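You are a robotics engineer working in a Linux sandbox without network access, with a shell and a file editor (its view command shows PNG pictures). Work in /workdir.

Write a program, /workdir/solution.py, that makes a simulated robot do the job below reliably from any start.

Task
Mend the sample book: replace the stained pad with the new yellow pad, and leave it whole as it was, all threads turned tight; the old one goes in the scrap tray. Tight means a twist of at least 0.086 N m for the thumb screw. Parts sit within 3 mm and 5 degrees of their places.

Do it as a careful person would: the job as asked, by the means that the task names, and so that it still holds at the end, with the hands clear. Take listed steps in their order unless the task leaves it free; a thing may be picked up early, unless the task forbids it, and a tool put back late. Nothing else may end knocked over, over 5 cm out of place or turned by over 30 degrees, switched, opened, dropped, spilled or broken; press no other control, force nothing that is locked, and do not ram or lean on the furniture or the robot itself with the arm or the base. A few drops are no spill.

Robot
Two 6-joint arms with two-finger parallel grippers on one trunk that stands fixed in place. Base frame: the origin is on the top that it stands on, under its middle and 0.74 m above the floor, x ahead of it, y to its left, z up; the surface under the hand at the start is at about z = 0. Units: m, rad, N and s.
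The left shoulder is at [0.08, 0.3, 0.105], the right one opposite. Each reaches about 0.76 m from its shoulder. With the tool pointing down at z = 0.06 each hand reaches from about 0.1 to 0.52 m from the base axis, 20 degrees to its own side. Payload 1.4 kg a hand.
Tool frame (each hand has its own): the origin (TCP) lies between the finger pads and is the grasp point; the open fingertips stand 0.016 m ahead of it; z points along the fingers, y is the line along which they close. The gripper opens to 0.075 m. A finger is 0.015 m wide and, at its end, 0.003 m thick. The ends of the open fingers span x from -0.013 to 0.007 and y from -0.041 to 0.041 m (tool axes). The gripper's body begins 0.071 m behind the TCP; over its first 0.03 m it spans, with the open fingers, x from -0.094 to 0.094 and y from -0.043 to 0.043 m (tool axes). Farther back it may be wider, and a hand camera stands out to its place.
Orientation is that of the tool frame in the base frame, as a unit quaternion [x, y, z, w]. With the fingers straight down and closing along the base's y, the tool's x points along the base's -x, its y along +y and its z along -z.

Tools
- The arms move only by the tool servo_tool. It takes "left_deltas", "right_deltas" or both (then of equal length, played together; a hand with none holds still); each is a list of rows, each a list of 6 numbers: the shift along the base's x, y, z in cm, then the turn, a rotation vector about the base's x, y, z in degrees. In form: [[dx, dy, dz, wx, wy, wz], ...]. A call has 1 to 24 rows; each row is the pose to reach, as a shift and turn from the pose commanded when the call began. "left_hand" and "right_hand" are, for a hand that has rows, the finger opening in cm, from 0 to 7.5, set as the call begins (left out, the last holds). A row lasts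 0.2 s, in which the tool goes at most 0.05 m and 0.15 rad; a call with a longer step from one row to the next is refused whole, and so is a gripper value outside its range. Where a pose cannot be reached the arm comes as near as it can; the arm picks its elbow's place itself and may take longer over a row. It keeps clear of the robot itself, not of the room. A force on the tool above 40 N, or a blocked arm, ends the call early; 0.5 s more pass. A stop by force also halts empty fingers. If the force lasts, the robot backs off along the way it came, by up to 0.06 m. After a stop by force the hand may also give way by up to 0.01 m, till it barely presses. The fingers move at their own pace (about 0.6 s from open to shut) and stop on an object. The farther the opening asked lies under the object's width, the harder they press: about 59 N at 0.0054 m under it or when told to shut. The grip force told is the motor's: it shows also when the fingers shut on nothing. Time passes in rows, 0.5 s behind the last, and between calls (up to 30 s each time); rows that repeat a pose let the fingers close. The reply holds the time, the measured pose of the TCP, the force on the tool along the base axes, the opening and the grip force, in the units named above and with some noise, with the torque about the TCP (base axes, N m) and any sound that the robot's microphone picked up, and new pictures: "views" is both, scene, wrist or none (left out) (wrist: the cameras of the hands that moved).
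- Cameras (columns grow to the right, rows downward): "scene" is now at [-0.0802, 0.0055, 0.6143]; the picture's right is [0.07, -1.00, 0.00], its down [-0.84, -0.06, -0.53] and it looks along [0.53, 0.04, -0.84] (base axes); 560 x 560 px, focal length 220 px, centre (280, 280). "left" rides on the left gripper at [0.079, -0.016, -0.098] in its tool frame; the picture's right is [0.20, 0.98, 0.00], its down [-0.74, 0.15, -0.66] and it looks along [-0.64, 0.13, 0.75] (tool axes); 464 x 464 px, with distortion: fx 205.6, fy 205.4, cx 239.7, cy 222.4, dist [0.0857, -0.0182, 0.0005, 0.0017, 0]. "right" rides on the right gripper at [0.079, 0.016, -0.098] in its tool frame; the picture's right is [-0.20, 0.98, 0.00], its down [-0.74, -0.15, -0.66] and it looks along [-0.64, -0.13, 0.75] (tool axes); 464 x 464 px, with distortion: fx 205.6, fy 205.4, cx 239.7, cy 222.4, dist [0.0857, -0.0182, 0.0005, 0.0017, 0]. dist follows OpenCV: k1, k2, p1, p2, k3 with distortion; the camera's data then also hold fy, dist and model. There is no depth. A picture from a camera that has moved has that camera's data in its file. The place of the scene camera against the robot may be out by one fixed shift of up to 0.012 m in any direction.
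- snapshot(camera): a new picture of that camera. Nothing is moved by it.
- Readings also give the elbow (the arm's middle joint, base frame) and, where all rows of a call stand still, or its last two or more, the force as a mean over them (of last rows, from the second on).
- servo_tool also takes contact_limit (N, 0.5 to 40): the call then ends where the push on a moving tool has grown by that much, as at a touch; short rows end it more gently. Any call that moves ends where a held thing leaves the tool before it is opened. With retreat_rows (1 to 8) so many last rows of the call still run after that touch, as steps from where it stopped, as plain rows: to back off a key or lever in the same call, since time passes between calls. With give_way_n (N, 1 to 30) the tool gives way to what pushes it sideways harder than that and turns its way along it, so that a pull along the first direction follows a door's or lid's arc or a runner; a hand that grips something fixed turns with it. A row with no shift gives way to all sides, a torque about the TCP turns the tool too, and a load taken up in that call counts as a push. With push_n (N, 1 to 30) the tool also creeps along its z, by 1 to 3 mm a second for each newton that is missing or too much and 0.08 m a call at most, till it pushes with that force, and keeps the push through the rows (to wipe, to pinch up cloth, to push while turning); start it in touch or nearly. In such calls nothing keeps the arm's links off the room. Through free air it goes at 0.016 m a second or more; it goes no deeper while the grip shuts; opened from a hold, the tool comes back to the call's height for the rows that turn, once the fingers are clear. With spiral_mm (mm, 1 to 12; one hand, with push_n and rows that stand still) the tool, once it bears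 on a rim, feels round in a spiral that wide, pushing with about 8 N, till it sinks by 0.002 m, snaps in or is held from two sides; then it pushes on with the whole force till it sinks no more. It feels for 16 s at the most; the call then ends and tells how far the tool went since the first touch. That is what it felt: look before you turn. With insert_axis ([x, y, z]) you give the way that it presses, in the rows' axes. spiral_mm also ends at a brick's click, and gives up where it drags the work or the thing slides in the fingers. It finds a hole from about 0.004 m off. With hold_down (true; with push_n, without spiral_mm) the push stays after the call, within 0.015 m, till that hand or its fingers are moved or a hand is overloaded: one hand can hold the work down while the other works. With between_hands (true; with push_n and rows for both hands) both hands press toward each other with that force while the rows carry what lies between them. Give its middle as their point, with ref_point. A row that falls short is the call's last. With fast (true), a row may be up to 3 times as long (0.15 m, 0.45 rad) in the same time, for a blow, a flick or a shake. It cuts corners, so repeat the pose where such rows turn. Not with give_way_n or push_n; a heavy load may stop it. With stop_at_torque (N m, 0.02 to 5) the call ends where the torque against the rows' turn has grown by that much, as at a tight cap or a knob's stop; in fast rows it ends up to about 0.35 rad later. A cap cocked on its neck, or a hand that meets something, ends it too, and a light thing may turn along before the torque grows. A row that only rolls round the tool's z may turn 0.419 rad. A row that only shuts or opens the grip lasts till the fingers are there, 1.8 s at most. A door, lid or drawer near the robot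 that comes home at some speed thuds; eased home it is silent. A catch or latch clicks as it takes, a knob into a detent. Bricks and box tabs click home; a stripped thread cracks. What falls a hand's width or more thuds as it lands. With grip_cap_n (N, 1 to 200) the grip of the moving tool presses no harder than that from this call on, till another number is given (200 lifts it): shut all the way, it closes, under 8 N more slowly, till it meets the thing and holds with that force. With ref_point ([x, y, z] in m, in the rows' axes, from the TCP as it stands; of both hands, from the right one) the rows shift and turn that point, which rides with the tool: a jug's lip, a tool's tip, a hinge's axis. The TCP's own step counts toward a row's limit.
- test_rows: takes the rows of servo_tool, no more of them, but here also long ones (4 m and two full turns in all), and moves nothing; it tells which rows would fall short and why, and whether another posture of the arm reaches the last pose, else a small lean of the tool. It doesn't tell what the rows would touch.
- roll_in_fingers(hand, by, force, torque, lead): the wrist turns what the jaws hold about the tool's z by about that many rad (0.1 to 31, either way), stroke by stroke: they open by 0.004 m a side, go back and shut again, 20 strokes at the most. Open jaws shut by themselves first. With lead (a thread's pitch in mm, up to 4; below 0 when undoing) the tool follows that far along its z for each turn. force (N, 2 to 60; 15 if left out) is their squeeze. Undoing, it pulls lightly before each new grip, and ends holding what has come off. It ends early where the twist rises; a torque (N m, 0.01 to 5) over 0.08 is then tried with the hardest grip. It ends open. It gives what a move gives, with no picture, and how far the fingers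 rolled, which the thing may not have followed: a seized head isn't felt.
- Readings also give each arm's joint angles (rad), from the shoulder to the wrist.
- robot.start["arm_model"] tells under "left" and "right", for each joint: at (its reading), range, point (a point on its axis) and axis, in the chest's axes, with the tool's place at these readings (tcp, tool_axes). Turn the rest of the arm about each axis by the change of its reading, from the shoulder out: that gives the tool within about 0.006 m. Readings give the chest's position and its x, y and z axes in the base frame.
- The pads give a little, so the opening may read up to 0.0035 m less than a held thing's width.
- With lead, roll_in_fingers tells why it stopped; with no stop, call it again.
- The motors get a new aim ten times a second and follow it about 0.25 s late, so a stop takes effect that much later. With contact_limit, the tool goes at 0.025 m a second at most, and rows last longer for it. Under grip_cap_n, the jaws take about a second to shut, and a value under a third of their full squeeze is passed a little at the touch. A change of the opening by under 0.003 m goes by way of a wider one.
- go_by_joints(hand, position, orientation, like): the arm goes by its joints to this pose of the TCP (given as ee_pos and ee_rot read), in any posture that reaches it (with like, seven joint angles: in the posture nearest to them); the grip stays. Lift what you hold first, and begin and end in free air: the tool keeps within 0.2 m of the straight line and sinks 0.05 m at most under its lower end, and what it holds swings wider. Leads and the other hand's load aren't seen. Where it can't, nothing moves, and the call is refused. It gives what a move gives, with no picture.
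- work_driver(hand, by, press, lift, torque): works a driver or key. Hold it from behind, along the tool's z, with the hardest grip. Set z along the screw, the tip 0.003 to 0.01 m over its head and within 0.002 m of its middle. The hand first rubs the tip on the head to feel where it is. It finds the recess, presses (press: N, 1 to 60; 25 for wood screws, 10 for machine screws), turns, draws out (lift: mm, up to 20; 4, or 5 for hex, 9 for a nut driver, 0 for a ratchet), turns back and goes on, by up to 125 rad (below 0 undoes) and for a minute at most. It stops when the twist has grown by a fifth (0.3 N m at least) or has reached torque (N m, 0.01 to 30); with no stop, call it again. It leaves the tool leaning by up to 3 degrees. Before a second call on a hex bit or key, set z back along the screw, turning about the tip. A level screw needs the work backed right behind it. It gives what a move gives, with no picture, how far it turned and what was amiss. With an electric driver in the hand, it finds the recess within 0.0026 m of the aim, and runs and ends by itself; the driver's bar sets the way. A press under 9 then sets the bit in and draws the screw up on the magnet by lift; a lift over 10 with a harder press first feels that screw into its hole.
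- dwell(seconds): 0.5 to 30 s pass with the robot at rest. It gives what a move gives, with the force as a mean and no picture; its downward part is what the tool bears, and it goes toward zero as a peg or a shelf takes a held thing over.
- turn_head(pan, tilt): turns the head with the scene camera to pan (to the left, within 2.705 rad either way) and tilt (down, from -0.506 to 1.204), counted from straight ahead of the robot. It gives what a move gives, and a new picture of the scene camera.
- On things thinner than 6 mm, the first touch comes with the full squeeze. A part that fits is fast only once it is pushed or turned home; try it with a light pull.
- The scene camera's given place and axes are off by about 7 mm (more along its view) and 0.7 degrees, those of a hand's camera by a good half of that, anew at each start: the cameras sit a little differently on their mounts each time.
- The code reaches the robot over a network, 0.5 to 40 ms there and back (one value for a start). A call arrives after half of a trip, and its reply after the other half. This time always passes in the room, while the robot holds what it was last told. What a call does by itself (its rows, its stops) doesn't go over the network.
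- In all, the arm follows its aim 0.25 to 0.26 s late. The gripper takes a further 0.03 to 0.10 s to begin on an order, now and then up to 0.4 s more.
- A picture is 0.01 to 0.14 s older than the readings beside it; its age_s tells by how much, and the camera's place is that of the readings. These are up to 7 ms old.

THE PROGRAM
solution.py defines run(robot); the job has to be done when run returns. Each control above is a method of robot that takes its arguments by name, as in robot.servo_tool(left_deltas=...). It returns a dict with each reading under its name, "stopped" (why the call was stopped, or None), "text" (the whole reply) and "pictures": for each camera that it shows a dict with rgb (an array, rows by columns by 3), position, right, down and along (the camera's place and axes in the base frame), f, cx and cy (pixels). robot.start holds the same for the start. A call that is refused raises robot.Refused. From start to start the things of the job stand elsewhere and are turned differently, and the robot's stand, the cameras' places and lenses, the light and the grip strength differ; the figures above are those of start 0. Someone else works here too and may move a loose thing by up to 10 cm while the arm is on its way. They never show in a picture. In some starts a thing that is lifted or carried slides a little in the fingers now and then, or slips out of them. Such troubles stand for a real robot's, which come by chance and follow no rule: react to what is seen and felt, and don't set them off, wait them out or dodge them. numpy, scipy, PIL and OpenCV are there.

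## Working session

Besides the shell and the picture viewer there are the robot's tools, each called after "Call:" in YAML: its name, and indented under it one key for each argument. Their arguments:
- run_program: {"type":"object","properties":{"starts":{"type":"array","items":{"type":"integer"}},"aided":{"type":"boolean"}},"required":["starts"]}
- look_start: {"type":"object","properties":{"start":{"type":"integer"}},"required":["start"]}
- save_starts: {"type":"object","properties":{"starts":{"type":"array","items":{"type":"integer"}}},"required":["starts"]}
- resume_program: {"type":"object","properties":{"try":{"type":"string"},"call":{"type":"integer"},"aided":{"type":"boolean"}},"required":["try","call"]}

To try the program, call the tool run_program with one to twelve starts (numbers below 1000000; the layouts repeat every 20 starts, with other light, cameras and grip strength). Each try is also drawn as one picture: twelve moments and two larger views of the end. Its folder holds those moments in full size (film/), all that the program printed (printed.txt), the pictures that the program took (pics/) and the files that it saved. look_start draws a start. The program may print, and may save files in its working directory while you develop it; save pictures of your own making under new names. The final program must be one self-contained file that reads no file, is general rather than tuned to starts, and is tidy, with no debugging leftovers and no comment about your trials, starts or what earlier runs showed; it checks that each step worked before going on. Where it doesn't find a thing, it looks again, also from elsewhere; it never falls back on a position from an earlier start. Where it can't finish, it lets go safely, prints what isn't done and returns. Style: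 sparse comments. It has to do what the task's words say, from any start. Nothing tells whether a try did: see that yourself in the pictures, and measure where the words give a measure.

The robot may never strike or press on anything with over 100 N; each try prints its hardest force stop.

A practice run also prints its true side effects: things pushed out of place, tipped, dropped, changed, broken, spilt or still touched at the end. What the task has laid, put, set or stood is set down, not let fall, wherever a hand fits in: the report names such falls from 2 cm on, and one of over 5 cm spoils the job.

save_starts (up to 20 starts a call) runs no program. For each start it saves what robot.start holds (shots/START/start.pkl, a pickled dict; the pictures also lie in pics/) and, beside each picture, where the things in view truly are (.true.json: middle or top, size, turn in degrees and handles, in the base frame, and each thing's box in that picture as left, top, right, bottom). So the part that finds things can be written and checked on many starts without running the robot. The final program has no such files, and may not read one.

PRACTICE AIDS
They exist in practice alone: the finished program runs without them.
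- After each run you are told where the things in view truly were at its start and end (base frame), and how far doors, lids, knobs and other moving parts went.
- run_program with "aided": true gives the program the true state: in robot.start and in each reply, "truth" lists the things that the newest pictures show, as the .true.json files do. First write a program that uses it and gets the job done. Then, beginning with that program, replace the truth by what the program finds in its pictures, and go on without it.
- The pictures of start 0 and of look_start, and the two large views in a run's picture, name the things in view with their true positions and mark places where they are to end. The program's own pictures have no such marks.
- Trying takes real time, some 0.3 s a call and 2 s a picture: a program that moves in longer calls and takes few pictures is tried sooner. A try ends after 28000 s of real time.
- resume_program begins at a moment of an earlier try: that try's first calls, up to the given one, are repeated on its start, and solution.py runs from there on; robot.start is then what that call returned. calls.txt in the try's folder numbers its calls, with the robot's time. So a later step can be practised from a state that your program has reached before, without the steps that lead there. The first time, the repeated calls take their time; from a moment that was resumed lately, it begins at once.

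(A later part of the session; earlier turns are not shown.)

```bash
cd /workdir; cat > solution.py <<'EOF'
import os, pickle
import numpy as np
from scipy.spatial.transform import Rotation as Rot

LOG = []
DOWN = np.diag([-1., 1., -1.])

def orient(yaw, lean=0.):
    return Rot.from_euler('z', yaw, degrees=True).as_matrix() @ DOWN @ Rot.from_euler('y', lean, degrees=True).as_matrix()

class Bot:
    def __init__(s, robot):
        s.r = robot; s.last = robot.start
    def call(s, name, **kw):
        s.last = getattr(s.r, name)(**kw)
        LOG.append((name, kw, s.last))
        return s.last
    def pose(s, h):
        return np.array(s.last[h + '_ee_pos']), Rot.from_quat(s.last[h + '_ee_rot']).as_matrix()
    def step(s, h, d, w, hold=1, **kw):
        n = int(max(1, np.ceil(np.linalg.norm(d) / 0.025), np.ceil(np.linalg.norm(w) / 0.12)))
        rows = [list(np.r_[d * 100, np.degrees(w)] * (i + 1) / n) for i in range(n)]
        rows += [rows[-1]] * hold
        return s.call('servo_tool', **{h + '_deltas': rows}, **kw)
    def go(s, h, p, R, n=2, **kw):
        for i in range(n):
            q, Q = s.pose(h)
            r = s.step(h, np.array(p) - q, Rot.from_matrix(R @ Q.T).as_rotvec(), **kw)
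            q, Q = s.pose(h)
            print(h, 'err', np.round((q - p) * 1000, 1), np.round(Rot.from_matrix(Q @ R.T).as_rotvec(degrees=True), 2), r['stopped'], r[h + '_ft_force'], r['time_s'])

def run(robot):
    print(os.getcwd(), os.listdir('.'), os.path.exists('/workdir/shots'), [a for a in dir(robot) if a[0] != '_'])
    b = Bot(robot)
    cx, cy = 0.332, 0.023
    try:
        for p, yaw in [((0.30, 0.25, 0.15), 0), ((cx, cy, 0.16), 0), ((cx+.02, cy, 0.10), 0), ((cx, cy, 0.16), -45), ((cx, cy, 0.16), -90), ((cx, cy, 0.09), -90), ((cx+.015, cy+.055, 0.09), -45), ((cx+.07, cy+.02, 0.10), 0), ((cx-.06, cy+.225, 0.14), -90), ((cx-.06, cy+.225, 0.07), -90),((cx-.03, cy+.225, 0.09), 0)]:
            b.go('left', p, orient(yaw), n=3)
            r = b.call('snapshot', camera='left')
        print(r['text'])
        for w in [7.5, 6, 5, 3, 2, 1, 0]:
            r = b.call('servo_tool', left_deltas=[[0]*6]*3, left_hand=w, views='wrist')
            print(w, r['left_gripper_width'], r['left_gripper_force'])
        print(r['text'])
    finally:
        pickle.dump(LOG, open('log.pkl', 'wb'))
EOF
```

```text
(no output)
```

Call:
run_program:
  starts: [1]
  aided: true

```text
start 1: the program crashed; ended at 4 s after 4 calls; force stops 0; side effects: none; picture: runs/003_start1/film.png
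truly, at the start (base frame, m): blue pad middle [0.332, 0.023, 0.02], turned -90.0 degrees; green pad middle [0.332, 0.023, 0.029], turned -90.0 degrees; yellow pad middle [0.272, 0.248, 0.025], turned -90.0 degrees; titled cover middle [0.332, 0.023, 0.045], turned -90.0 degrees; thumb screw middle [0.347, 0.078, 0.049], turned -90.0 degrees; thumb screw middle [0.347, -0.032, 0.049], turned -90.0 degrees; stained pad middle [0.332, 0.023, 0.038], turned -90.0 degrees; scrap tray top [0.277, -0.202, 0.016], turned -90.0 degrees; scrap tray middle [0.277, -0.202, 0.023], turned -90.0 degrees; grey work board middle [0.357, 0.023, 0.012], turned -90.0 degrees; back cover middle [0.332, 0.023, 0.029], turned -90.0 degrees; leaflet middle [0.634, 0.02, 0.133], turned -87.0 degrees; blue paste cloth middle [0.282, -0.62, 0.027], its own corners [[0.344, -0.62, 0.015], [0.302, -0.696, 0.006], [0.351, -0.654, 0.006], [0.242, -0.529, 0.001]], 20% lying open; rag tray middle [0.387, -0.632, 0.007], turned -90.0 degrees; yellow duster middle [0.514, -0.643, 0.024], its own corners [[0.421, -0.615, 0.007], [0.455, -0.665, 0.006], [0.565, -0.721, 0.006], [0.52, -0.542, 0.016]], 25% lying open
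truly, at the end (base frame, m): blue pad middle [0.332, 0.023, 0.02], turned -90.0 degrees; green pad middle [0.332, 0.023, 0.029], turned -90.0 degrees; yellow pad middle [0.272, 0.248, 0.025], turned -90.0 degrees; titled cover middle [0.332, 0.023, 0.045], turned -90.0 degrees; thumb screw middle [0.347, 0.078, 0.049], turned -90.0 degrees; thumb screw middle [0.347, -0.032, 0.049], turned -90.0 degrees; stained pad middle [0.332, 0.023, 0.038], turned -90.0 degrees; scrap tray top [0.277, -0.202, 0.016], turned -90.0 degrees; scrap tray middle [0.277, -0.202, 0.023], turned -90.0 degrees; back cover middle [0.332, 0.023, 0.029], turned -90.0 degrees; grey work board middle [0.357, 0.023, 0.012], turned -90.0 degrees; blue paste cloth middle [0.282, -0.62, 0.027], its own corners [[0.344, -0.62, 0.015], [0.302, -0.696, 0.006], [0.351, -0.654, 0.006], [0.242, -0.529, 0.001]], 20% lying open; rag tray middle [0.387, -0.632, 0.007], turned -90.0 degrees; yellow duster middle [0.514, -0.643, 0.024], its own corners [[0.421, -0.615, 0.007], [0.455, -0.665, 0.006], [0.565, -0.721, 0.006], [0.52, -0.542, 0.016]], 25% lying open; leaflet middle [0.634, 0.02, 0.133], turned -87.0 degrees
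/workdir/runs/003_start1 ['.link', 'solution.py', 'printed.txt', 'pics'] True ['Refused', 'start']
left err [ 8.  -0.1  0.5] [-0.57 -0.11 -0.57] None [5.1, 0.8, 2.4] 1.8
left err [-2.3  0.3 -0.6] [0.   0.34 0.34] None [5.3, -0.3, 2.4] 2.7
left err [-2.3  0.3 -0.7] [0.11 0.34 0.34] None [2.7, 1.1, 1.0] 3.6
Traceback (most recent call last):
  File "solution.py", line 38, in run
    b.go('left', p, orient(yaw), n=3)
    ~~~~^^^^^^^^^^^^^^^^^^^^^^^^^^^^^
  File "solution.py", line 27, in go
    q, Q = s.pose(h)
           ~~~~~~^^^
  File "solution.py", line 19, in pose
    return np.array(s.last[h + '_ee_pos']), Rot.from_quat(s.last[h + '_ee_rot']).as_matrix()
                    ~~~~~~^^^^^^^^^^^^^^^
KeyError: 'left_ee_pos'
```

```bash
cd /workdir; python3 - <<'EOF'
s=open('solution.py').read()
s=s.replace("s.last = getattr(s.r, name)(**kw)","s.last = {**s.last, **getattr(s.r, name)(**kw)}")
open('solution.py','w').write(s)
import pickle
L=pickle.load(open('runs/003_start1/log.pkl','rb'))
print(L[-1][2].keys(), L[-1][2]['text']); print(L[-2][2]['text'])
EOF
```

```text
dict_keys(['stopped', 'text', 'taken', 'truth', 'pictures']) taken
time_s: 3.6
left_ee_pos: [0.2977, 0.2503, 0.1493]
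left_ee_rot: [-0.003, 1.0, 0.001, -0.003]
left_ft_force: [2.7, 1.1, 1.0]
left_ft_torque: [0.0, -0.02, -0.03]
left_gripper_width: 0.0752
left_gripper_force: 0.1
left_joint angles: [0.175, 0.061, 0.0, 1.667, 1.419, 1.571, 0.182]
left_elbow: [0.0986, 0.2924, 0.3691]
right_ee_pos: [0.3984, -0.2941, 0.1242]
right_ee_rot: [0.003, 1.0, 0.006, -0.004]
right_ft_force: [0.3, -0.3, 0.4]
right_ft_torque: [0.02, 0.03, 0.0]
right_gripper_width: 0.075
right_gripper_force: 0.0
right_joint angles: [0.01, 0.443, 0.0, 1.286, 1.421, 1.559, 0.016]
right_elbow: [0.1936, -0.2993, 0.3442]
left joints allow a turn about the tool's z of: [2.443, -1.92]
chest position: [-0.0001, -0.0, 0.1051]
chest axes: [[1.0, 0.0, 0.0], [0.0, 1.0, 0.0], [0.0, 0.0, 1.0]]
head pan, tilt: [0.096, 0.977]
```

Call:
run_program:
  starts: [1]
  aided: true

```text
start 1: the program ran to its end; ended at 52 s after 51 calls; force stops 0; side effects: none; picture: runs/004_start1/film.png
truly, at the start (base frame, m): blue pad middle [0.332, 0.023, 0.02], turned -90.0 degrees; green pad middle [0.332, 0.023, 0.029], turned -90.0 degrees; yellow pad middle [0.272, 0.248, 0.025], turned -90.0 degrees; titled cover middle [0.332, 0.023, 0.045], turned -90.0 degrees; thumb screw middle [0.347, 0.078, 0.049], turned -90.0 degrees; thumb screw middle [0.347, -0.032, 0.049], turned -90.0 degrees; stained pad middle [0.332, 0.023, 0.038], turned -90.0 degrees; scrap tray top [0.277, -0.202, 0.016], turned -90.0 degrees; scrap tray middle [0.277, -0.202, 0.023], turned -90.0 degrees; grey work board middle [0.357, 0.023, 0.012], turned -90.0 degrees; back cover middle [0.332, 0.023, 0.029], turned -90.0 degrees; leaflet middle [0.634, 0.02, 0.133], turned -87.0 degrees; blue paste cloth middle [0.282, -0.62,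 0.027], its own corners [[0.344, -0.62, 0.015], [0.302, -0.696, 0.006], [0.351, -0.654, 0.006], [0.242, -0.529, 0.001]], 20% lying open; rag tray middle [0.387, -0.632, 0.007], turned -90.0 degrees; yellow duster middle [0.514, -0.643, 0.024], its own corners [[0.421, -0.615, 0.007], [0.455, -0.665, 0.006], [0.565, -0.721, 0.006], [0.52, -0.542, 0.016]], 25% lying open
truly, at the end (base frame, m): blue pad middle [0.332, 0.023, 0.02], turned -90.0 degrees; green pad middle [0.332, 0.023, 0.029], turned -90.0 degrees; yellow pad middle [0.272, 0.248, 0.025], turned -90.0 degrees; titled cover middle [0.332, 0.023, 0.045], turned -90.0 degrees; thumb screw middle [0.347, 0.078, 0.049], turned -90.0 degrees; thumb screw middle [0.347, -0.032, 0.049], turned -90.0 degrees; stained pad middle [0.332, 0.023, 0.038], turned -90.0 degrees; scrap tray top [0.277, -0.202, 0.016], turned -90.0 degrees; scrap tray middle [0.277, -0.202, 0.023], turned -90.0 degrees; back cover middle [0.332, 0.023, 0.029], turned -90.0 degrees; grey work board middle [0.357, 0.023, 0.012], turned -90.0 degrees; blue paste cloth middle [0.282, -0.62, 0.027], its own corners [[0.344, -0.62, 0.015], [0.302, -0.696, 0.006], [0.351, -0.654, 0.006], [0.242, -0.529, 0.001]], 20% lying open; rag tray middle [0.387, -0.632, 0.007], turned -90.0 degrees; yellow duster middle [0.514, -0.643, 0.024], its own corners [[0.421, -0.615, 0.007], [0.455, -0.665, 0.006], [0.565, -0.721, 0.006], [0.52, -0.542, 0.016]], 25% lying open; leaflet middle [0.634, 0.02, 0.133], turned -87.0 degrees
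] None [3.3, -3.4, 1.1] 14.5
left err [  9.    0.7 -39.8] [-0.59 -0.25 56.39] None [0.7, 0.3, -0.7] 15.4
left err [  8.7   1.4 -35.6] [-1.26 -0.42 50.12] None [7.3, -6.3, 3.4] 16.4
left err [-1.2  3.6  0. ] [0.65 0.81 0.16] None [6.9, -6.8, 2.4] 18.8
left err [-0.4 -0.8 -0.2] [-0.08  0.24 -0.65] None [5.8, -5.9, 1.9] 19.7
left err [-0.5 -1.1 -0.1] [-0.16 -0.   -0.65] None [5.7, -7.0, 2.9] 20.6
left err [-2.3 -4.1  1.6] [ 0.53 -0.22 -1.67] None [6.0, -5.9, 3.0] 22.8
left err [-0.1 -0.8 -0.4] [ 0.27 -0.24  0.23] None [5.1, -5.4, 1.9] 23.7
left err [ 0.5  0.7 -0.2] [ 0.32 -0.13  0.48] None [5.9, -5.7, 1.2] 24.6
left err [-2.5  1.6  9.1] [-0.92 -2.18 -0.46] None [-8.4, 6.1, -4.1] 26.9
left err [-2.3  1.3  9.1] [-1.03 -2.29 -0.23] None [-8.0, 4.4, -2.2] 27.6
left err [-2.2  1.2  6.9] [-0.8  -1.95 -0.23] None [-10.6, 5.6, -3.9] 28.4
left err [ 3.  -1.8 -7.4] [ 0.41 -0.73  1.94] None [3.0, -2.8, 3.1] 31.9
left err [-2.2  4.3 -5.4] [ 1.13  0.97 -0.32] None [1.2, -2.1, -1.9] 32.8
left err [-0.7  1.8 -1.2] [ 0.32  0.49 -0.49] None [-0.3, -0.4, -3.8] 34.0
left err [ 3.4 -1.6 10.5] [-0.65 -1.62 -0.65] None [0.6, -0.1, 2.1] 35.3
left err [ 0.8 -0.5  0.4] [-0.32 -0.81 -0.16] None [0.3, -0.5, 1.9] 36.3
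left err [-0.3  0.4 -3.4] [ 0.08  0.24 -0.  ] None [-1.5, 1.5, -0.9] 37.2
left err [-4.4  0.5  0.2] [-0.57 -0.34 -0.92] None [-6.3, -0.2, -3.1] 40.8
left err [-0.3 -1.5  0.7] [-0.46  0.    0.69] None [-5.3, 1.7, -2.5] 41.7
left err [-0.5 -1.5  0.8] [-0.46  0.    0.69] None [-4.4, 0.9, -1.5] 42.6
taken
7.5 0.0752 0.0
6 0.06 0.0
5 0.0503 0.0
3 0.03 0.0
2 0.0199 0.1
1 0.01 0.1
0 0.0002 40.7
time_s: 51.8
left_ee_pos: [0.3026, 0.2463, 0.0915]
left_ee_rot: [-0.006, 1.0, -0.004, 0.001]
left_ft_force: [-2.9, 0.7, -1.1]
left_mean force: [-2.79, 0.5, -0.77]
left_ft_torque: [-0.05, 0.03, 0.02]
left_gripper_width: 0.0002
left_gripper_force: 40.7
left_joint angles: [0.18, 0.079, 0.0, 1.876, 1.183, 1.566, 0.192]
left_elbow: [0.1003, 0.2922, 0.3665]
right_ee_pos: [0.3985, -0.2942, 0.1242]
right_ee_rot: [0.003, 1.0, 0.006, -0.004]
right_ft_force: [-0.5, 0.0, -0.1]
right_mean force: [-0.06, -0.2, -0.08]
right_ft_torque: [0.01, -0.01, 0.03]
right_gripper_width: 0.075
right_gripper_force: 0.1
right_joint angles: [0.01, 0.443, 0.0, 1.286, 1.421, 1.559, 0.016]
right_elbow: [0.1936, -0.2993, 0.3442]
left joints allow a turn about the tool's z of: [2.443, -1.92]
chest position: [-0.0001, -0.0, 0.1051]
chest axes: [[1.0, 0.0, 0.0], [0.0, 1.0, 0.0], [0.0, 0.0, 1.0]]
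head pan, tilt: [0.096, 0.977]
```

```bash
cd /workdir; head -22 runs/004_start1/printed.txt; cat > util.py <<'EOF'
import pickle, cv2, numpy as np, glob
def load(run):
    return pickle.load(open(glob.glob(f'/workdir/runs/{run:03d}_*')[0]+'/log.pkl','rb'))
def mont(ims, n, path, s=1.0):
    ims=[cv2.resize(i,None,fx=s,fy=s,interpolation=cv2.INTER_CUBIC if s>1 else cv2.INTER_AREA) if s!=1 else i for i in ims]
    h=max(i.shape[0] for i in ims); w=max(i.shape[1] for i in ims)
    ims=[np.pad(i,((0,h-i.shape[0]),(0,w-i.shape[1]),(0,0))) for i in ims]
    while len(ims)%n: ims.append(np.zeros_like(ims[0]))
    cv2.imwrite(path,np.vstack([np.hstack(ims[i:i+n]) for i in range(0,len(ims),n)])[...,::-1])
EOF
python3 -c "
from util import *
L=load(4)
ims=[r['pictures']['left']['rgb'] for n,k,r in L if r['pictures']]
print(len(ims))
mont(ims[:12],3,'tmp/a.png')
"
```

```text
/workdir/runs/004_start1 ['.link', 'solution.py', 'printed.txt', 'pics'] True ['Refused', 'start']
left err [7.5 0.3 0.7] [-0.69  0.   -0.23] None [4.9, 0.8, 2.4] 1.7
left err [-2.3 -0.2 -0.2] [0.11 0.34 0.11] None [5.4, -0.3, 2.5] 2.7
left err [-2.4 -0.1 -0.4] [0.23 0.34 0.11] None [2.2, 1.0, 1.1] 3.6
left err [-11.7  50.6  -2.6] [-0.57 -1.03 -0.46] None [-4.7, 5.5, -4.2] 6.0
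left err [-11.8  46.4  -2.3] [-0.57 -1.03 -0.23] None [-5.9, 5.6, -4.1] 6.7
left err [-10.5  42.4  -3.5] [-0.46 -0.92 -0.23] None [-6.9, 5.1, -4.1] 7.4
left err [-4.2  2.3  2.5] [0.34 0.34 0.11] None [-5.8, 7.0, -3.9] 9.0
left err [ 0.6 -1.1  0.3] [ 0.   -0.11  0.11] None [-4.6, 4.1, -2.7] 10.0
left err [ 0.8 -1.3  0.3] [ 0.   -0.23  0.11] None [-2.5, 2.4, -0.6] 10.9
left err [ 16.5  -2.3 -41.2] [-0.94 -0.74 30.64] None [-4.4, 3.9, -1.8] 12.1
left err [ 14.6   0.2 -40.7] [-0.59 -0.51 27.39] None [-5.0, 4.9, -4.3] 12.8
left err [ 12.7   0.2 -40.4] [-0.59 -0.51 24.02] None [0.2, 0.2, 0.5] 13.6
left err [ 11.7   1.  -40.2] [-0.68 -0.17 62.59] None [3.3, -3.4, 1.1] 14.5
left err [  9.    0.7 -39.8] [-0.59 -0.25 56.39] None [0.7, 0.3, -0.7] 15.4
left err [  8.7   1.4 -35.6] [-1.26 -0.42 50.12] None [7.3, -6.3, 3.4] 16.4
left err [-1.2  3.6  0. ] [0.65 0.81 0.16] None [6.9, -6.8, 2.4] 18.8
left err [-0.4 -0.8 -0.2] [-0.08  0.24 -0.65] None [5.8, -5.9, 1.9] 19.7
left err [-0.5 -1.1 -0.1] [-0.16 -0.   -0.65] None [5.7, -7.0, 2.9] 20.6
left err [-2.3 -4.1  1.6] [ 0.53 -0.22 -1.67] None [6.0, -5.9, 3.0] 22.8
left err [-0.1 -0.8 -0.4] [ 0.27 -0.24  0.23] None [5.1, -5.4, 1.9] 23.7
left err [ 0.5  0.7 -0.2] [ 0.32 -0.13  0.48] None [5.9, -5.7, 1.2] 24.6
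18
```

View /workdir/tmp/a.png

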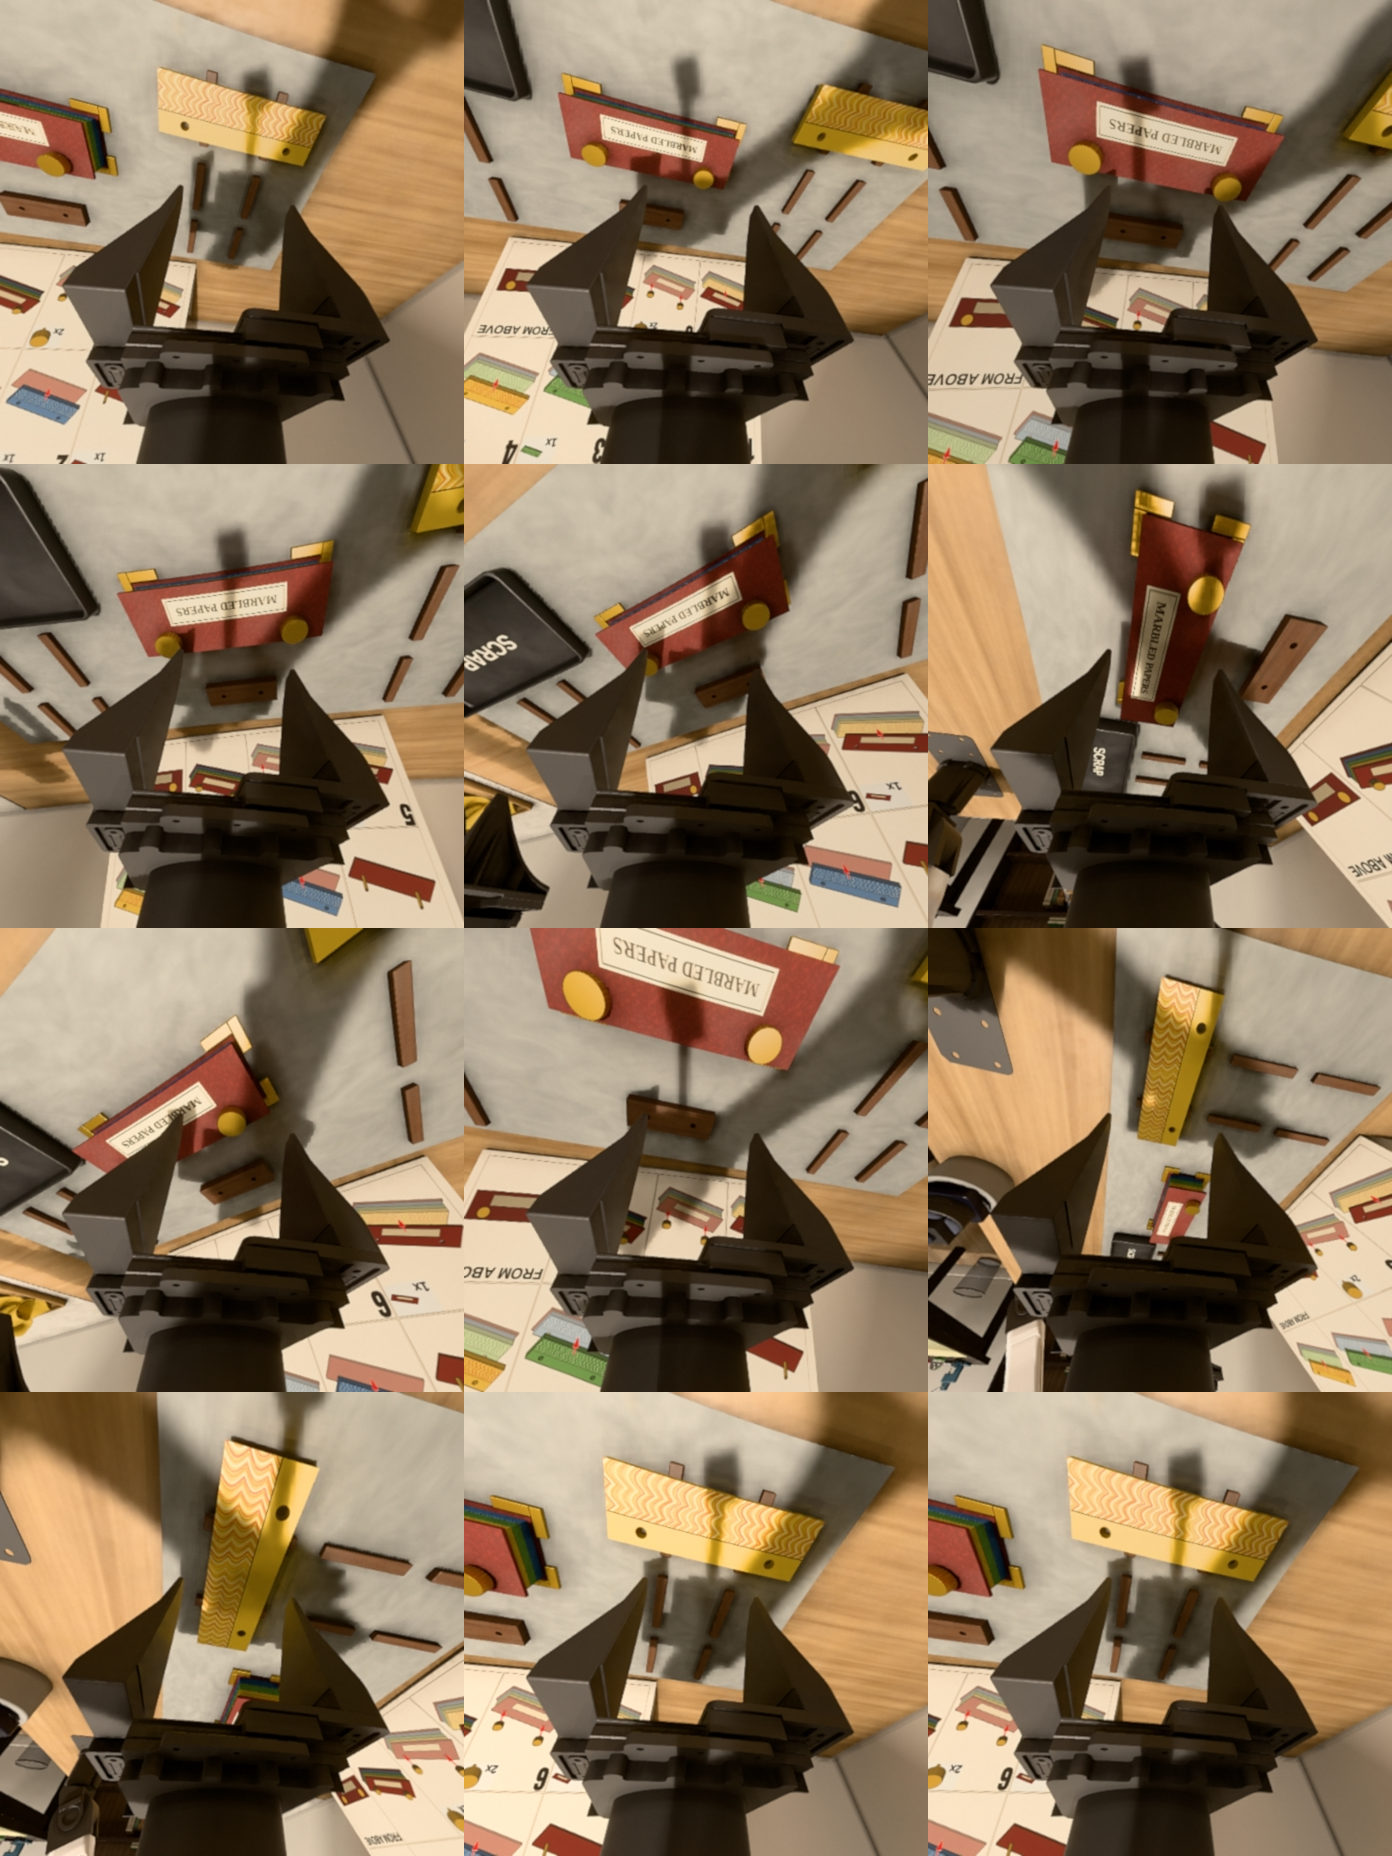

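```bash
cd /workdir; python3 -c "
from util import *
L=load(4)
for i in [4,12]:
    t=L[i][2]['text']; print([l for l in t.split('\n') if not l.startswith('right') and not l.startswith('chest')])
ims=[r['pictures']['left']['rgb'] for n,k,r in L if r['pictures']]
mont([i[130:290,140:340] for i in ims[11:]]+[ims[0][60:220,0:200],ims[10][90:250,0:200]],3,'tmp/a.png',2.5)
"
```

```text
['time_s: 6.0', 'left_ee_pos: [0.3203, 0.0736, 0.1574]', 'left_ee_rot: [0.004, 1.0, -0.005, 0.009]', 'left_ft_force: [-4.7, 5.5, -4.2]', 'left_ft_torque: [-0.05, 0.01, -0.06]', 'left_gripper_width: 0.0752', 'left_gripper_force: 0.0', 'left_joint angles: [0.642, 0.421, 0.0, 1.182, 1.518, 1.573, 0.634]', 'left_elbow: [0.1632, 0.222, 0.3462]', 'left hand out of reach, approached as far as the arm can: row 9 (row 9: joint 4 at its end (1 is at the shoulder); short by 0.023 m and 0.0 rad)', "left joints allow a turn about the tool's z of: [0.175, -1.396]", 'head pan, tilt: [0.096, 0.977]']
['time_s: 12.1', 'left_ee_pos: [0.3485, 0.0207, 0.1188]', 'left_ee_rot: [0.125, 0.992, -0.005, 0.009]', 'left_ft_force: [-4.4, 3.9, -1.8]', 'left_ft_torque: [-0.03, -0.03, 0.04]', 'left_gripper_width: 0.0752', 'left_gripper_force: 0.0', 'left_joint angles: [0.721, 0.691, 0.0, 0.915, 1.515, 1.571, 0.471]', 'left_elbow: [0.2018, 0.1751, 0.3079]', 'left hand out of reach, approached as far as the arm can: row 3 (row 3: joint 4 at its end (1 is at the shoulder); short by 0.006 m and 0.052 rad)', "left joints allow a turn about the tool's z of: [0.175, -1.571]", 'head pan, tilt: [0.096, 0.977]']
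```

View /workdir/tmp/a.png

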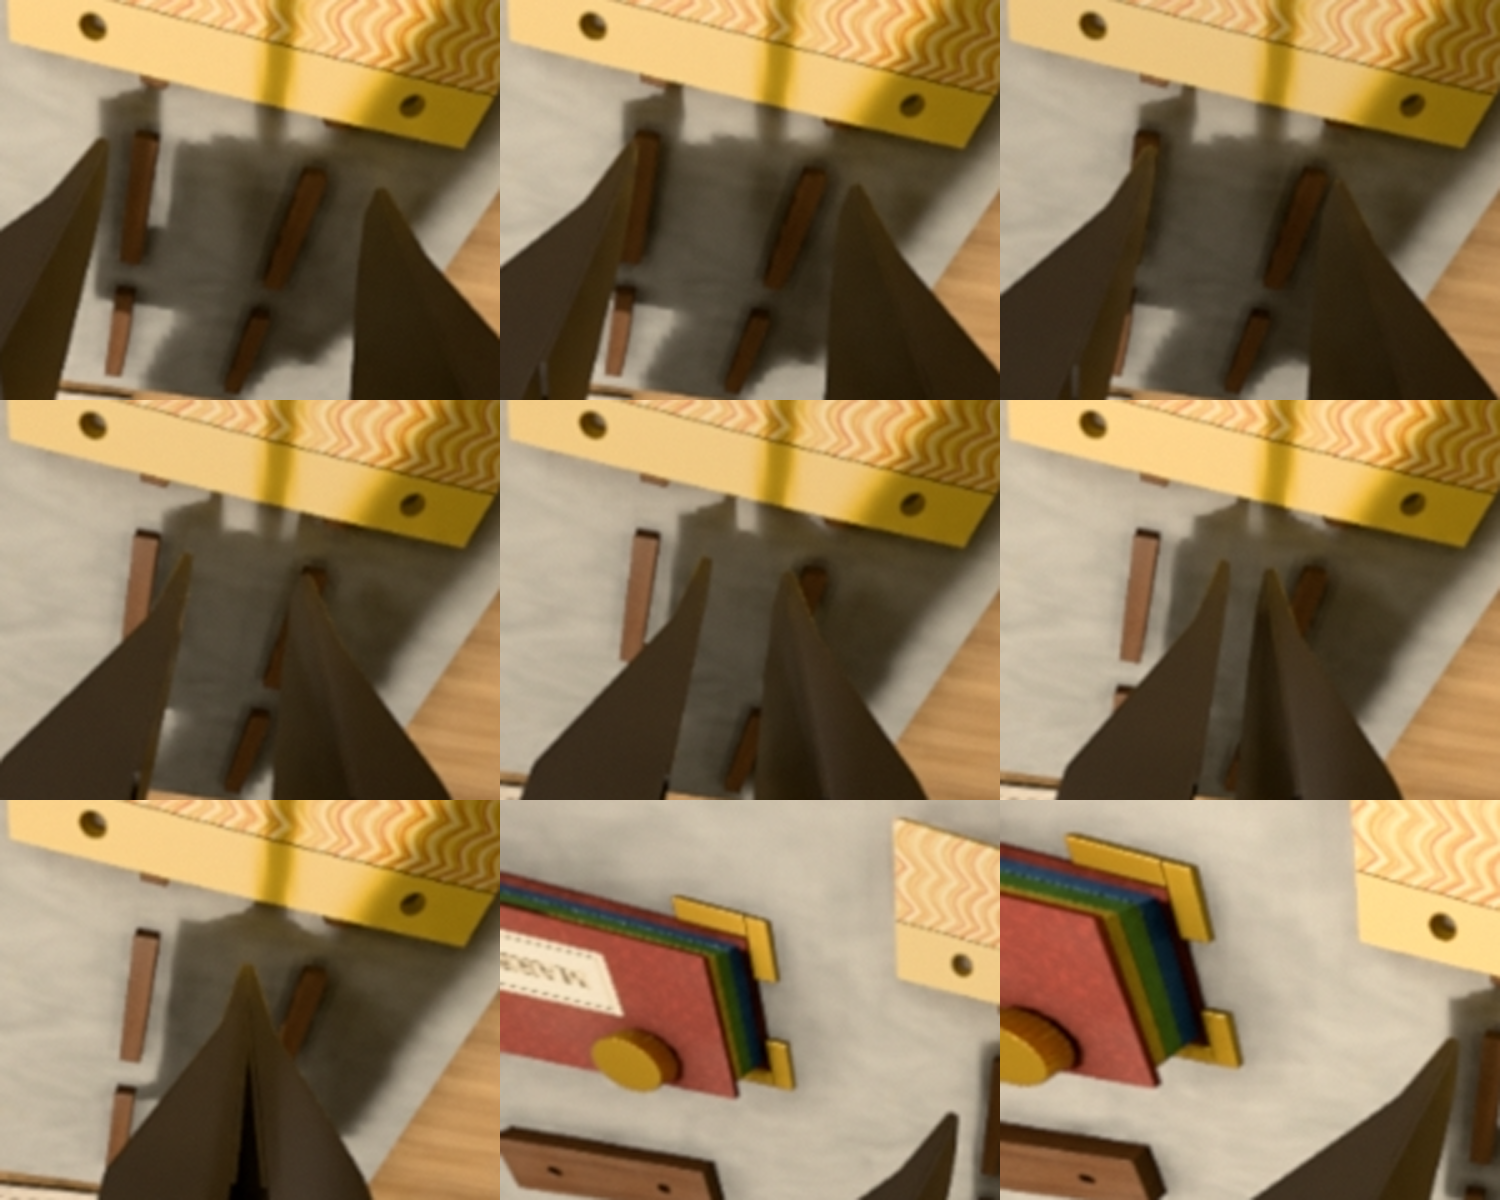

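```bash
cd /workdir; cat > kin.py <<'EOF'
import numpy as np, cv2
from scipy.spatial.transform import Rotation as Rot
def rot(v): return cv2.Rodrigues(np.asarray(v, float))[0]
def rotvec(R): return Rot.from_matrix(R).as_rotvec()
def frame(R=np.eye(3), p=(0, 0, 0)):
    T = np.eye(4); T[:3, :3] = R; T[:3, 3] = p; return T
def inv(T): return frame(T[:3, :3].T, -T[:3, :3].T @ T[:3, 3])
def gap(A, B): return np.r_[A[:3, 3] - B[:3, 3], rotvec(A[:3, :3] @ B[:3, :3].T)]
DOWN = np.diag([-1., 1., -1.])
def orient(yaw, lean=0.):
    return rot([0, 0, np.radians(yaw)]) @ DOWN @ rot([0, np.radians(lean), 0])
USED = [0, 1, 3, 4, 5, 6]
class Chain:
    def __init__(s, start, hand):
        m = start['arm_model'][hand]
        chest = np.array(start['chest position'])
        s.at = np.array(m['at'])[USED]
        s.lo, s.hi = np.array(m['range'])[USED].T
        s.point = np.array(m['point'])[USED] + chest
        a = np.array(m['axis'])[USED]
        s.axis = a / np.linalg.norm(a, axis=1)[:, None]
        s.tool = frame(Rot.from_matrix(np.array(m['tool_axes']).T).as_matrix(), np.array(m['tcp']) + chest)
    def fk(s, q):
        T = np.eye(4); ax = []; pt = []
        for a, p, d in zip(s.axis, s.point, q - s.at):
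            ax.append(T[:3, :3] @ a); pt.append(T[:3, :3] @ p + T[:3, 3])
            R = rot(a * d); T = T @ frame(R, p - R @ p)
        T = T @ s.tool
        return T, np.vstack([np.cross(ax, T[:3, 3] - np.array(pt)).T, np.array(ax).T])
    def ik(s, T, q):
        q = np.array(q, float)
        for _ in range(40):
            F, J = s.fk(q); e = gap(T, F)
            if np.abs(e).max() < 1e-6: return q
            d = np.linalg.solve(J.T @ J + 1e-6 * np.eye(6), J.T @ e)
            q += d * min(1, 0.4 / np.abs(d).max())
        return None
    def margin(s, T, q=None):
        q = s.ik(T, s.at if q is None else q)
        return -1 if q is None else min((q - s.lo).min(), (s.hi - q).min())
def reading(r, h): return frame(Rot.from_quat(r[h + '_ee_rot']).as_matrix(), r[h + '_ee_pos'])
EOF
python3 -c "
from util import *; from kin import *
np.set_printoptions(precision=2,suppress=True,linewidth=160)
L=load(4); st=pickle.load(open('shots/1/start.pkl','rb'))
C=Chain(st,'left')
for n,k,r in L[::6]:
    T,J=C.fk(np.array(r['left_joint angles'])[USED]); print(gap(T,reading(r,'left'))*1000)
def zmax(C,x,y,yaw,lean=0):
    best=None
    for z in np.arange(0.03,0.25,0.005):
        if C.margin(frame(orient(yaw,lean),(x,y,z)))>0.02: best=z
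    return '  - ' if best is None else '%4d'%(best*1000+.5)
R=Chain(st,'right')
for bx,by in [(.332,-.027),(.332,.023),(.332,.073),(.332,.123),(.282,.023),(.282,.123)]:
    print('book',bx,by)
    for nm,dx,dy in [('book',0,0),('sL',.015,.055),('sR',.015,-.055),('blkL',.105,.025),('blkR',.105,-.025),('tray',-.055,-.225),('pad',-.06,.225),('restL',.03,.225)]:
        print('  %6s L'%nm,*[zmax(C,bx+dx,by+dy,yaw) for yaw in (-135,-90,-45,0,45)],' R',*[zmax(R,bx+dx,by+dy,yaw) for yaw in (135,90,45,0,-45)])
"
```

```text
[-0.38 -0.28  0.19  0.07  0.47 -1.03]
[-0.37  0.23 -0.2  -0.33  1.64  0.99]
[-0.59 -0.36 -0.01 -1.23  1.16  0.66]
[ 0.02  0.04  0.17  0.74 -0.87 -0.  ]
[-0.1  -0.3  -0.07  0.14  0.87 -0.52]
[-0.23 -0.5  -0.09 -1.4  -1.96 -1.89]
[-0.2   0.54  0.07  1.24  0.51  2.14]
[ 0.23 -0.21  0.46  1.   -0.15 -0.02]
[ 0.34  0.22  0.65  2.6  -0.48 -0.02]
book 0.332 -0.027
    book L  115   90   80   95  120  R  145  125  120  125  145
      sL L  140  120  110  120  140  R  110   80   65   85  115
      sR L   60   -    -    -    75  R  155  145  135  140  155
    blkL L   65   -    -    -    50  R   70   -    -    -    55
    blkR L   -    -    -    -    -   R  105   70   45   55   90
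    tray L   -    -    -    -    -   R  165  170  175  175  170
     pad L  170  175  175  175  170  R   -    -    -    -    - 
   restL L  170  165  155  155  165  R   -    -    -    -    - 
book 0.332 0.023
    book L  140  125  115  125  145  R  120   95   85  100  125
      sL L  155  140  135  140  150  R   60   -    -    30   80
      sR L  105   75   60   80  110  R  140  120  110  120  140
    blkL L  105   65   40   50   85  R   -    -    -    -    - 
    blkR L   65   -    -    -    50  R   70   -    -    -    55
    tray L   -    -    -    -    -   R  170  175  175  175  175
     pad L  165  170  175  175  170  R   -    -    -    -    - 
   restL L   -   170  160  160  165  R   -    -    -    -    - 
book 0.332 0.073
    book L  160  145  140  145  155  R   80   40   -    55   95
      sL L  165  155  150  150  160  R   -    -    -    -    - 
      sR L  135  115  105  115  135  R  115   90   75   90  120
    blkL L  125  100   80   80  105  R   -    -    -    -    - 
    blkR L  105   65   40   50   85  R   -    -    -    -    - 
    tray L   -    -    -    -    55  R  175  170  170  170  175
     pad L   -   170  170  175  170  R   -    -    -    -    - 
   restL L   -   170  165  160  165  R   -    -    -    -    - 
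book 0.332 0.123
    book L  170  160  155  155  165  R   -    -    -    -    45
      sL L  170  165  160  160  165  R   -    -    -    -    - 
      sR L  155  140  130  135  150  R   75   30   -    45   85
    blkL L  140  120  100  100  120  R   -    -    -    -    - 
    blkR L  125  100   80   80  105  R   -    -    -    -    - 
    tray L   75   40   35   65  105  R  170  165  165  165  170
     pad L   -   165  170  175  170  R   -    -    -    -    - 
   restL L   -   170  165  160  160  R   -    -    -    -    - 
book 0.282 0.023
    book L  155  145  140  145  160  R  135  120  115  125  145
      sL L  165  160  155  155  165  R   90   60   55   75  110
      sR L  125  105  100  115  135  R  155  140  135  145  155
    blkL L  130  110   95  100  125  R   65   -    -    -    70
    blkR L  105   70   55   70  100  R  105   75   55   70  105
    tray L   -    -    -    -    -   R  160  170  170  170  165
     pad L  145  160  165  165  160  R   -    -    -    -    - 
   restL L  170  175  170  170  170  R   -    -    -    -    - 
book 0.282 0.123
    book L  170  170  165  170  170  R   45   -    -    35   85
      sL L  175  170  170  170  170  R   -    -    -    -    - 
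      sR L  165  155  150  155  165  R  100   70   65   85  115
    blkL L  160  145  135  135  150  R   -    -    -    -    - 
    blkR L  150  130  120  125  140  R   -    -    -    -    - 
    tray L   95   70   70   95  125  R  175  170  170  170  175
     pad L   -   150  160  165  165  R   -    -    -    -    - 
   restL L   -   170  170  170  170  R   -    -    -    -    - 
```

```bash
cd /workdir; cat >> util.py <<'EOF'
def campose(p):
    T=np.eye(4); U,_,V=np.linalg.svd(np.array([p['right'],p['down'],p['along']]).T); T[:3,:3]=U@V; T[:3,3]=p['position']; return T
def KD(p):
    return np.array([[p['f'],0,p['cx']],[0,p.get('fy',p['f']),p['cy']],[0,0,1.]]), np.array(p.get('dist',np.zeros(5)),float)
def proj(p,T,X):
    K,D=KD(p); Y=(np.asarray(X,float).reshape(-1,3)-T[:3,3])@T[:3,:3]
    return cv2.projectPoints(Y,np.zeros(3),np.zeros(3),K,D)[0].reshape(-1,2)
def ortho(p,T,z,x0,x1,y0,y1,res):
    xs=np.arange(x1,x0,-res); ys=np.arange(y1,y0,-res)
    X=np.stack(list(np.meshgrid(xs,ys,indexing='ij'))+[np.full((len(xs),len(ys)),z)],-1)
    uv=proj(p,T,X).reshape(len(xs),len(ys),2).astype(np.float32)
    return cv2.remap(p['rgb'],uv[...,0],uv[...,1],cv2.INTER_CUBIC)
EOF
python3 -c "
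from util import *
import json
acc=[];ref=None
for s in [3,1,2,12,16,19,9,8,13,14,10]:
    d=pickle.load(open(f'shots/{s}/start.pkl','rb')); p=d['pictures']['scene']
    t=[a for a in json.load(open(f'shots/{s}/pics/000_scene.true.json'))['things'] if a['name']=='back cover'][0]['centre']
    o=ortho(p,campose(p),0.02,t[0]-.16,t[0]+.2,t[1]-.36,t[1]+.36,0.0005)
    g=cv2.GaussianBlur(cv2.cvtColor(o,cv2.COLOR_RGB2LAB)[...,1].astype(np.float32),(0,0),2)
    if ref is None: ref=g; acc.append(o.astype(float)); continue
    W=np.eye(3,dtype=np.float32); m=np.zeros(g.shape,np.uint8); m[70:640,130:-130]=1
    try: c,W=cv2.findTransformECC(ref,g,W,cv2.MOTION_HOMOGRAPHY,(3,200,1e-6),m,15)
    except Exception as e: print('fail');continue
    print(s,round(c,2)); acc.append(cv2.warpPerspective(o,W,o.shape[1::-1],flags=cv2.INTER_LINEAR|cv2.WARP_INVERSE_MAP).astype(float))
o=np.mean(acc,0).astype(np.uint8)
for x in range(0,1440,100): cv2.line(o,(x+20,0),(x+20,720),(0,0,255),1); cv2.putText(o,'%d'%(350-x/2),(x+22,12),0,.4,(0,0,0))
for y in range(0,720,100): cv2.line(o,(0,y),(1440,y),(0,0,255),1); cv2.putText(o,'%d'%(200-y/2),(0,y+12),0,.4,(0,0,0))
cv2.imwrite('tmp/a.png',o[...,::-1])
"
```

```text
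1 0.99
2 0.98
12 0.98
16 0.99
19 0.97
9 0.97
8 0.97
13 0.98
14 0.97
10 0.99
```

View /workdir/tmp/a.png

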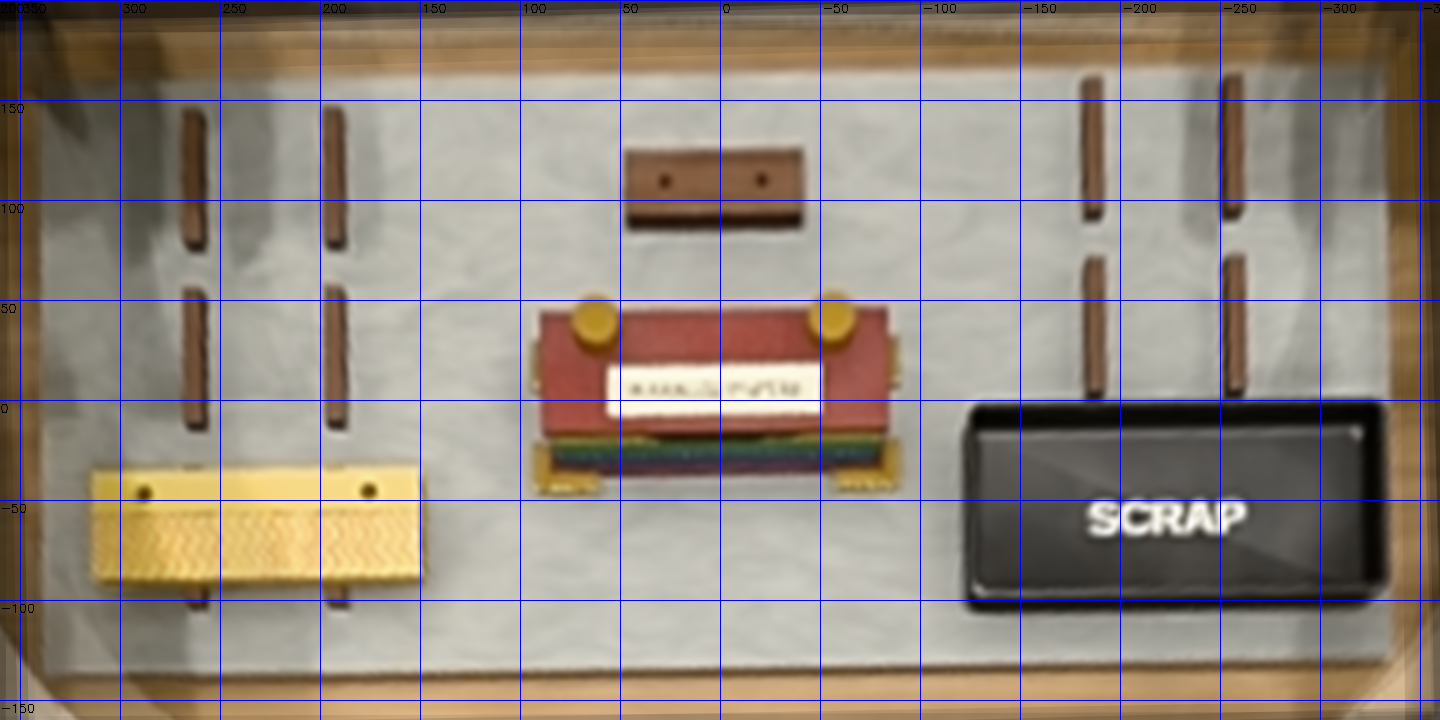

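```bash
cd /workdir; cat > solution.py <<'EOF'
import os, pickle, sys
sys.path.insert(0, '/workdir')
import numpy as np
from kin import *

LOG = []
class Bot:
    def __init__(s, robot):
        s.r = robot; s.last = robot.start
        s.C = {h: Chain(robot.start, h) for h in ('left', 'right')}
        s.cmd = {h: reading(robot.start, h) for h in s.C}
        LOG.append(('start', {}, robot.start))
    def call(s, name, **kw):
        s.last = {**s.last, **getattr(s.r, name)(**kw)}
        LOG.append((name, kw, dict(s.last, cmd=dict(s.cmd))))
        if s.last['stopped'] or 'short' in s.last['text']: print(len(LOG), s.last['stopped'], [l for l in s.last['text'].split('\n') if 'short' in l])
        return s.last
    def path(s, h, T):
        A = s.cmd[h]; e = gap(T, A)
        n = int(max(1, np.ceil(np.linalg.norm(e[:3]) / 0.025), np.ceil(np.linalg.norm(e[3:]) / 0.12)))
        return [e * (i + 1) / n for i in range(n)]
    def ok(s, h, T):
        A = s.cmd[h]; P = s.path(h, T)
        return len(P) < 22 and all(s.C[h].margin(frame(rot(e[3:]) @ A[:3, :3], A[:3, 3] + e[:3])) > 0.03 for e in P)
    def go(s, h, T, hold=1, **kw):
        rows = [list(np.r_[e[:3] * 100, np.degrees(e[3:])]) for e in s.path(h, T)]
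        s.cmd[h] = T
        return s.call('servo_tool', **{h + '_deltas': rows + [rows[-1]] * hold}, **kw)

def run(robot):
    b = Bot(robot)
    c = np.array([t for t in robot.start['truth'] if t['name'] == 'back cover'][0]['centre']) * [1, 1, 0]
    rng = np.random.default_rng(int(robot.start['pictures']['scene']['f'] * 10))
    try:
        for h, sg in (('left', 1), ('right', -1)):
            home = b.cmd[h]
            b.go(h, frame(orient(0), (0.25, 0.3 * sg, 0.12)))
            for w in [7.5, 5.2, 2.2, 0.5]:
                b.go(h, b.cmd[h], hold=3, views='wrist', **{h + '_hand': w})
            b.go(h, b.cmd[h], hold=3, **{h + '_hand': 7.5})
            k = 0
            for _ in range(600):
                near = k >= 4
                p = c + [rng.uniform(-.06, .09), rng.uniform(-.06, .09) * sg if near else rng.uniform(.12, .26) * sg, rng.uniform(.10, .13)]
                T = frame(orient(-sg * rng.uniform(-20, 120), -rng.uniform(0, 12)), p)
                if not b.ok(h, T): continue
                b.go(h, T, hold=2, views='wrist')
                k += 1
                if k == 16: break
            for _ in range(30):
                T = b.cmd[h]
                s = rng.choice([.3, 1, 2])
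                T = frame(rot(rng.normal(size=3) * .004 * s) @ T[:3, :3], T[:3, 3] + rng.normal(size=3) * [.002, .002, .001] * s)
                if b.ok(h, T) and T[2, 3] > .095: b.go(h, T, hold=int(rng.integers(0, 3)))
            for T in (frame(orient(-sg * 45, -8), (0.27, 0.2 * sg, 0.11)), frame(orient(0), (0.25, 0.33 * sg, 0.13))):
                b.go(h, T)
    finally:
        pickle.dump(LOG, open('log.pkl', 'wb'))
EOF
python3 -c "
from kin import *
print(orient(0,-10).round(2))
import pickle
d=pickle.load(open('shots/1/start.pkl','rb')); print('truth' in d)
from util import *
L=load(4); print(type(L[3][2]['truth']), str(L[3][2]['truth'])[:300])"
```

```text
[[-0.98  0.    0.17]
 [ 0.    1.    0.  ]
 [-0.17  0.   -0.98]]
False
<class 'list'> [{'name': 'blue pad', 'centre': [0.332, 0.023, 0.02], 'size': [0.16, 0.052, 0.009], 'yaw': -90.0, 'tilt': 0, 'foot_top_z': [0.016, 0.025]}, {'name': 'green pad', 'centre': [0.332, 0.023, 0.029], 'size': [0.16, 0.052, 0.009], 'yaw': -90.0, 'tilt': 0, 'foot_top_z': [0.025, 0.034]}, {'name': 'yellow pa
```

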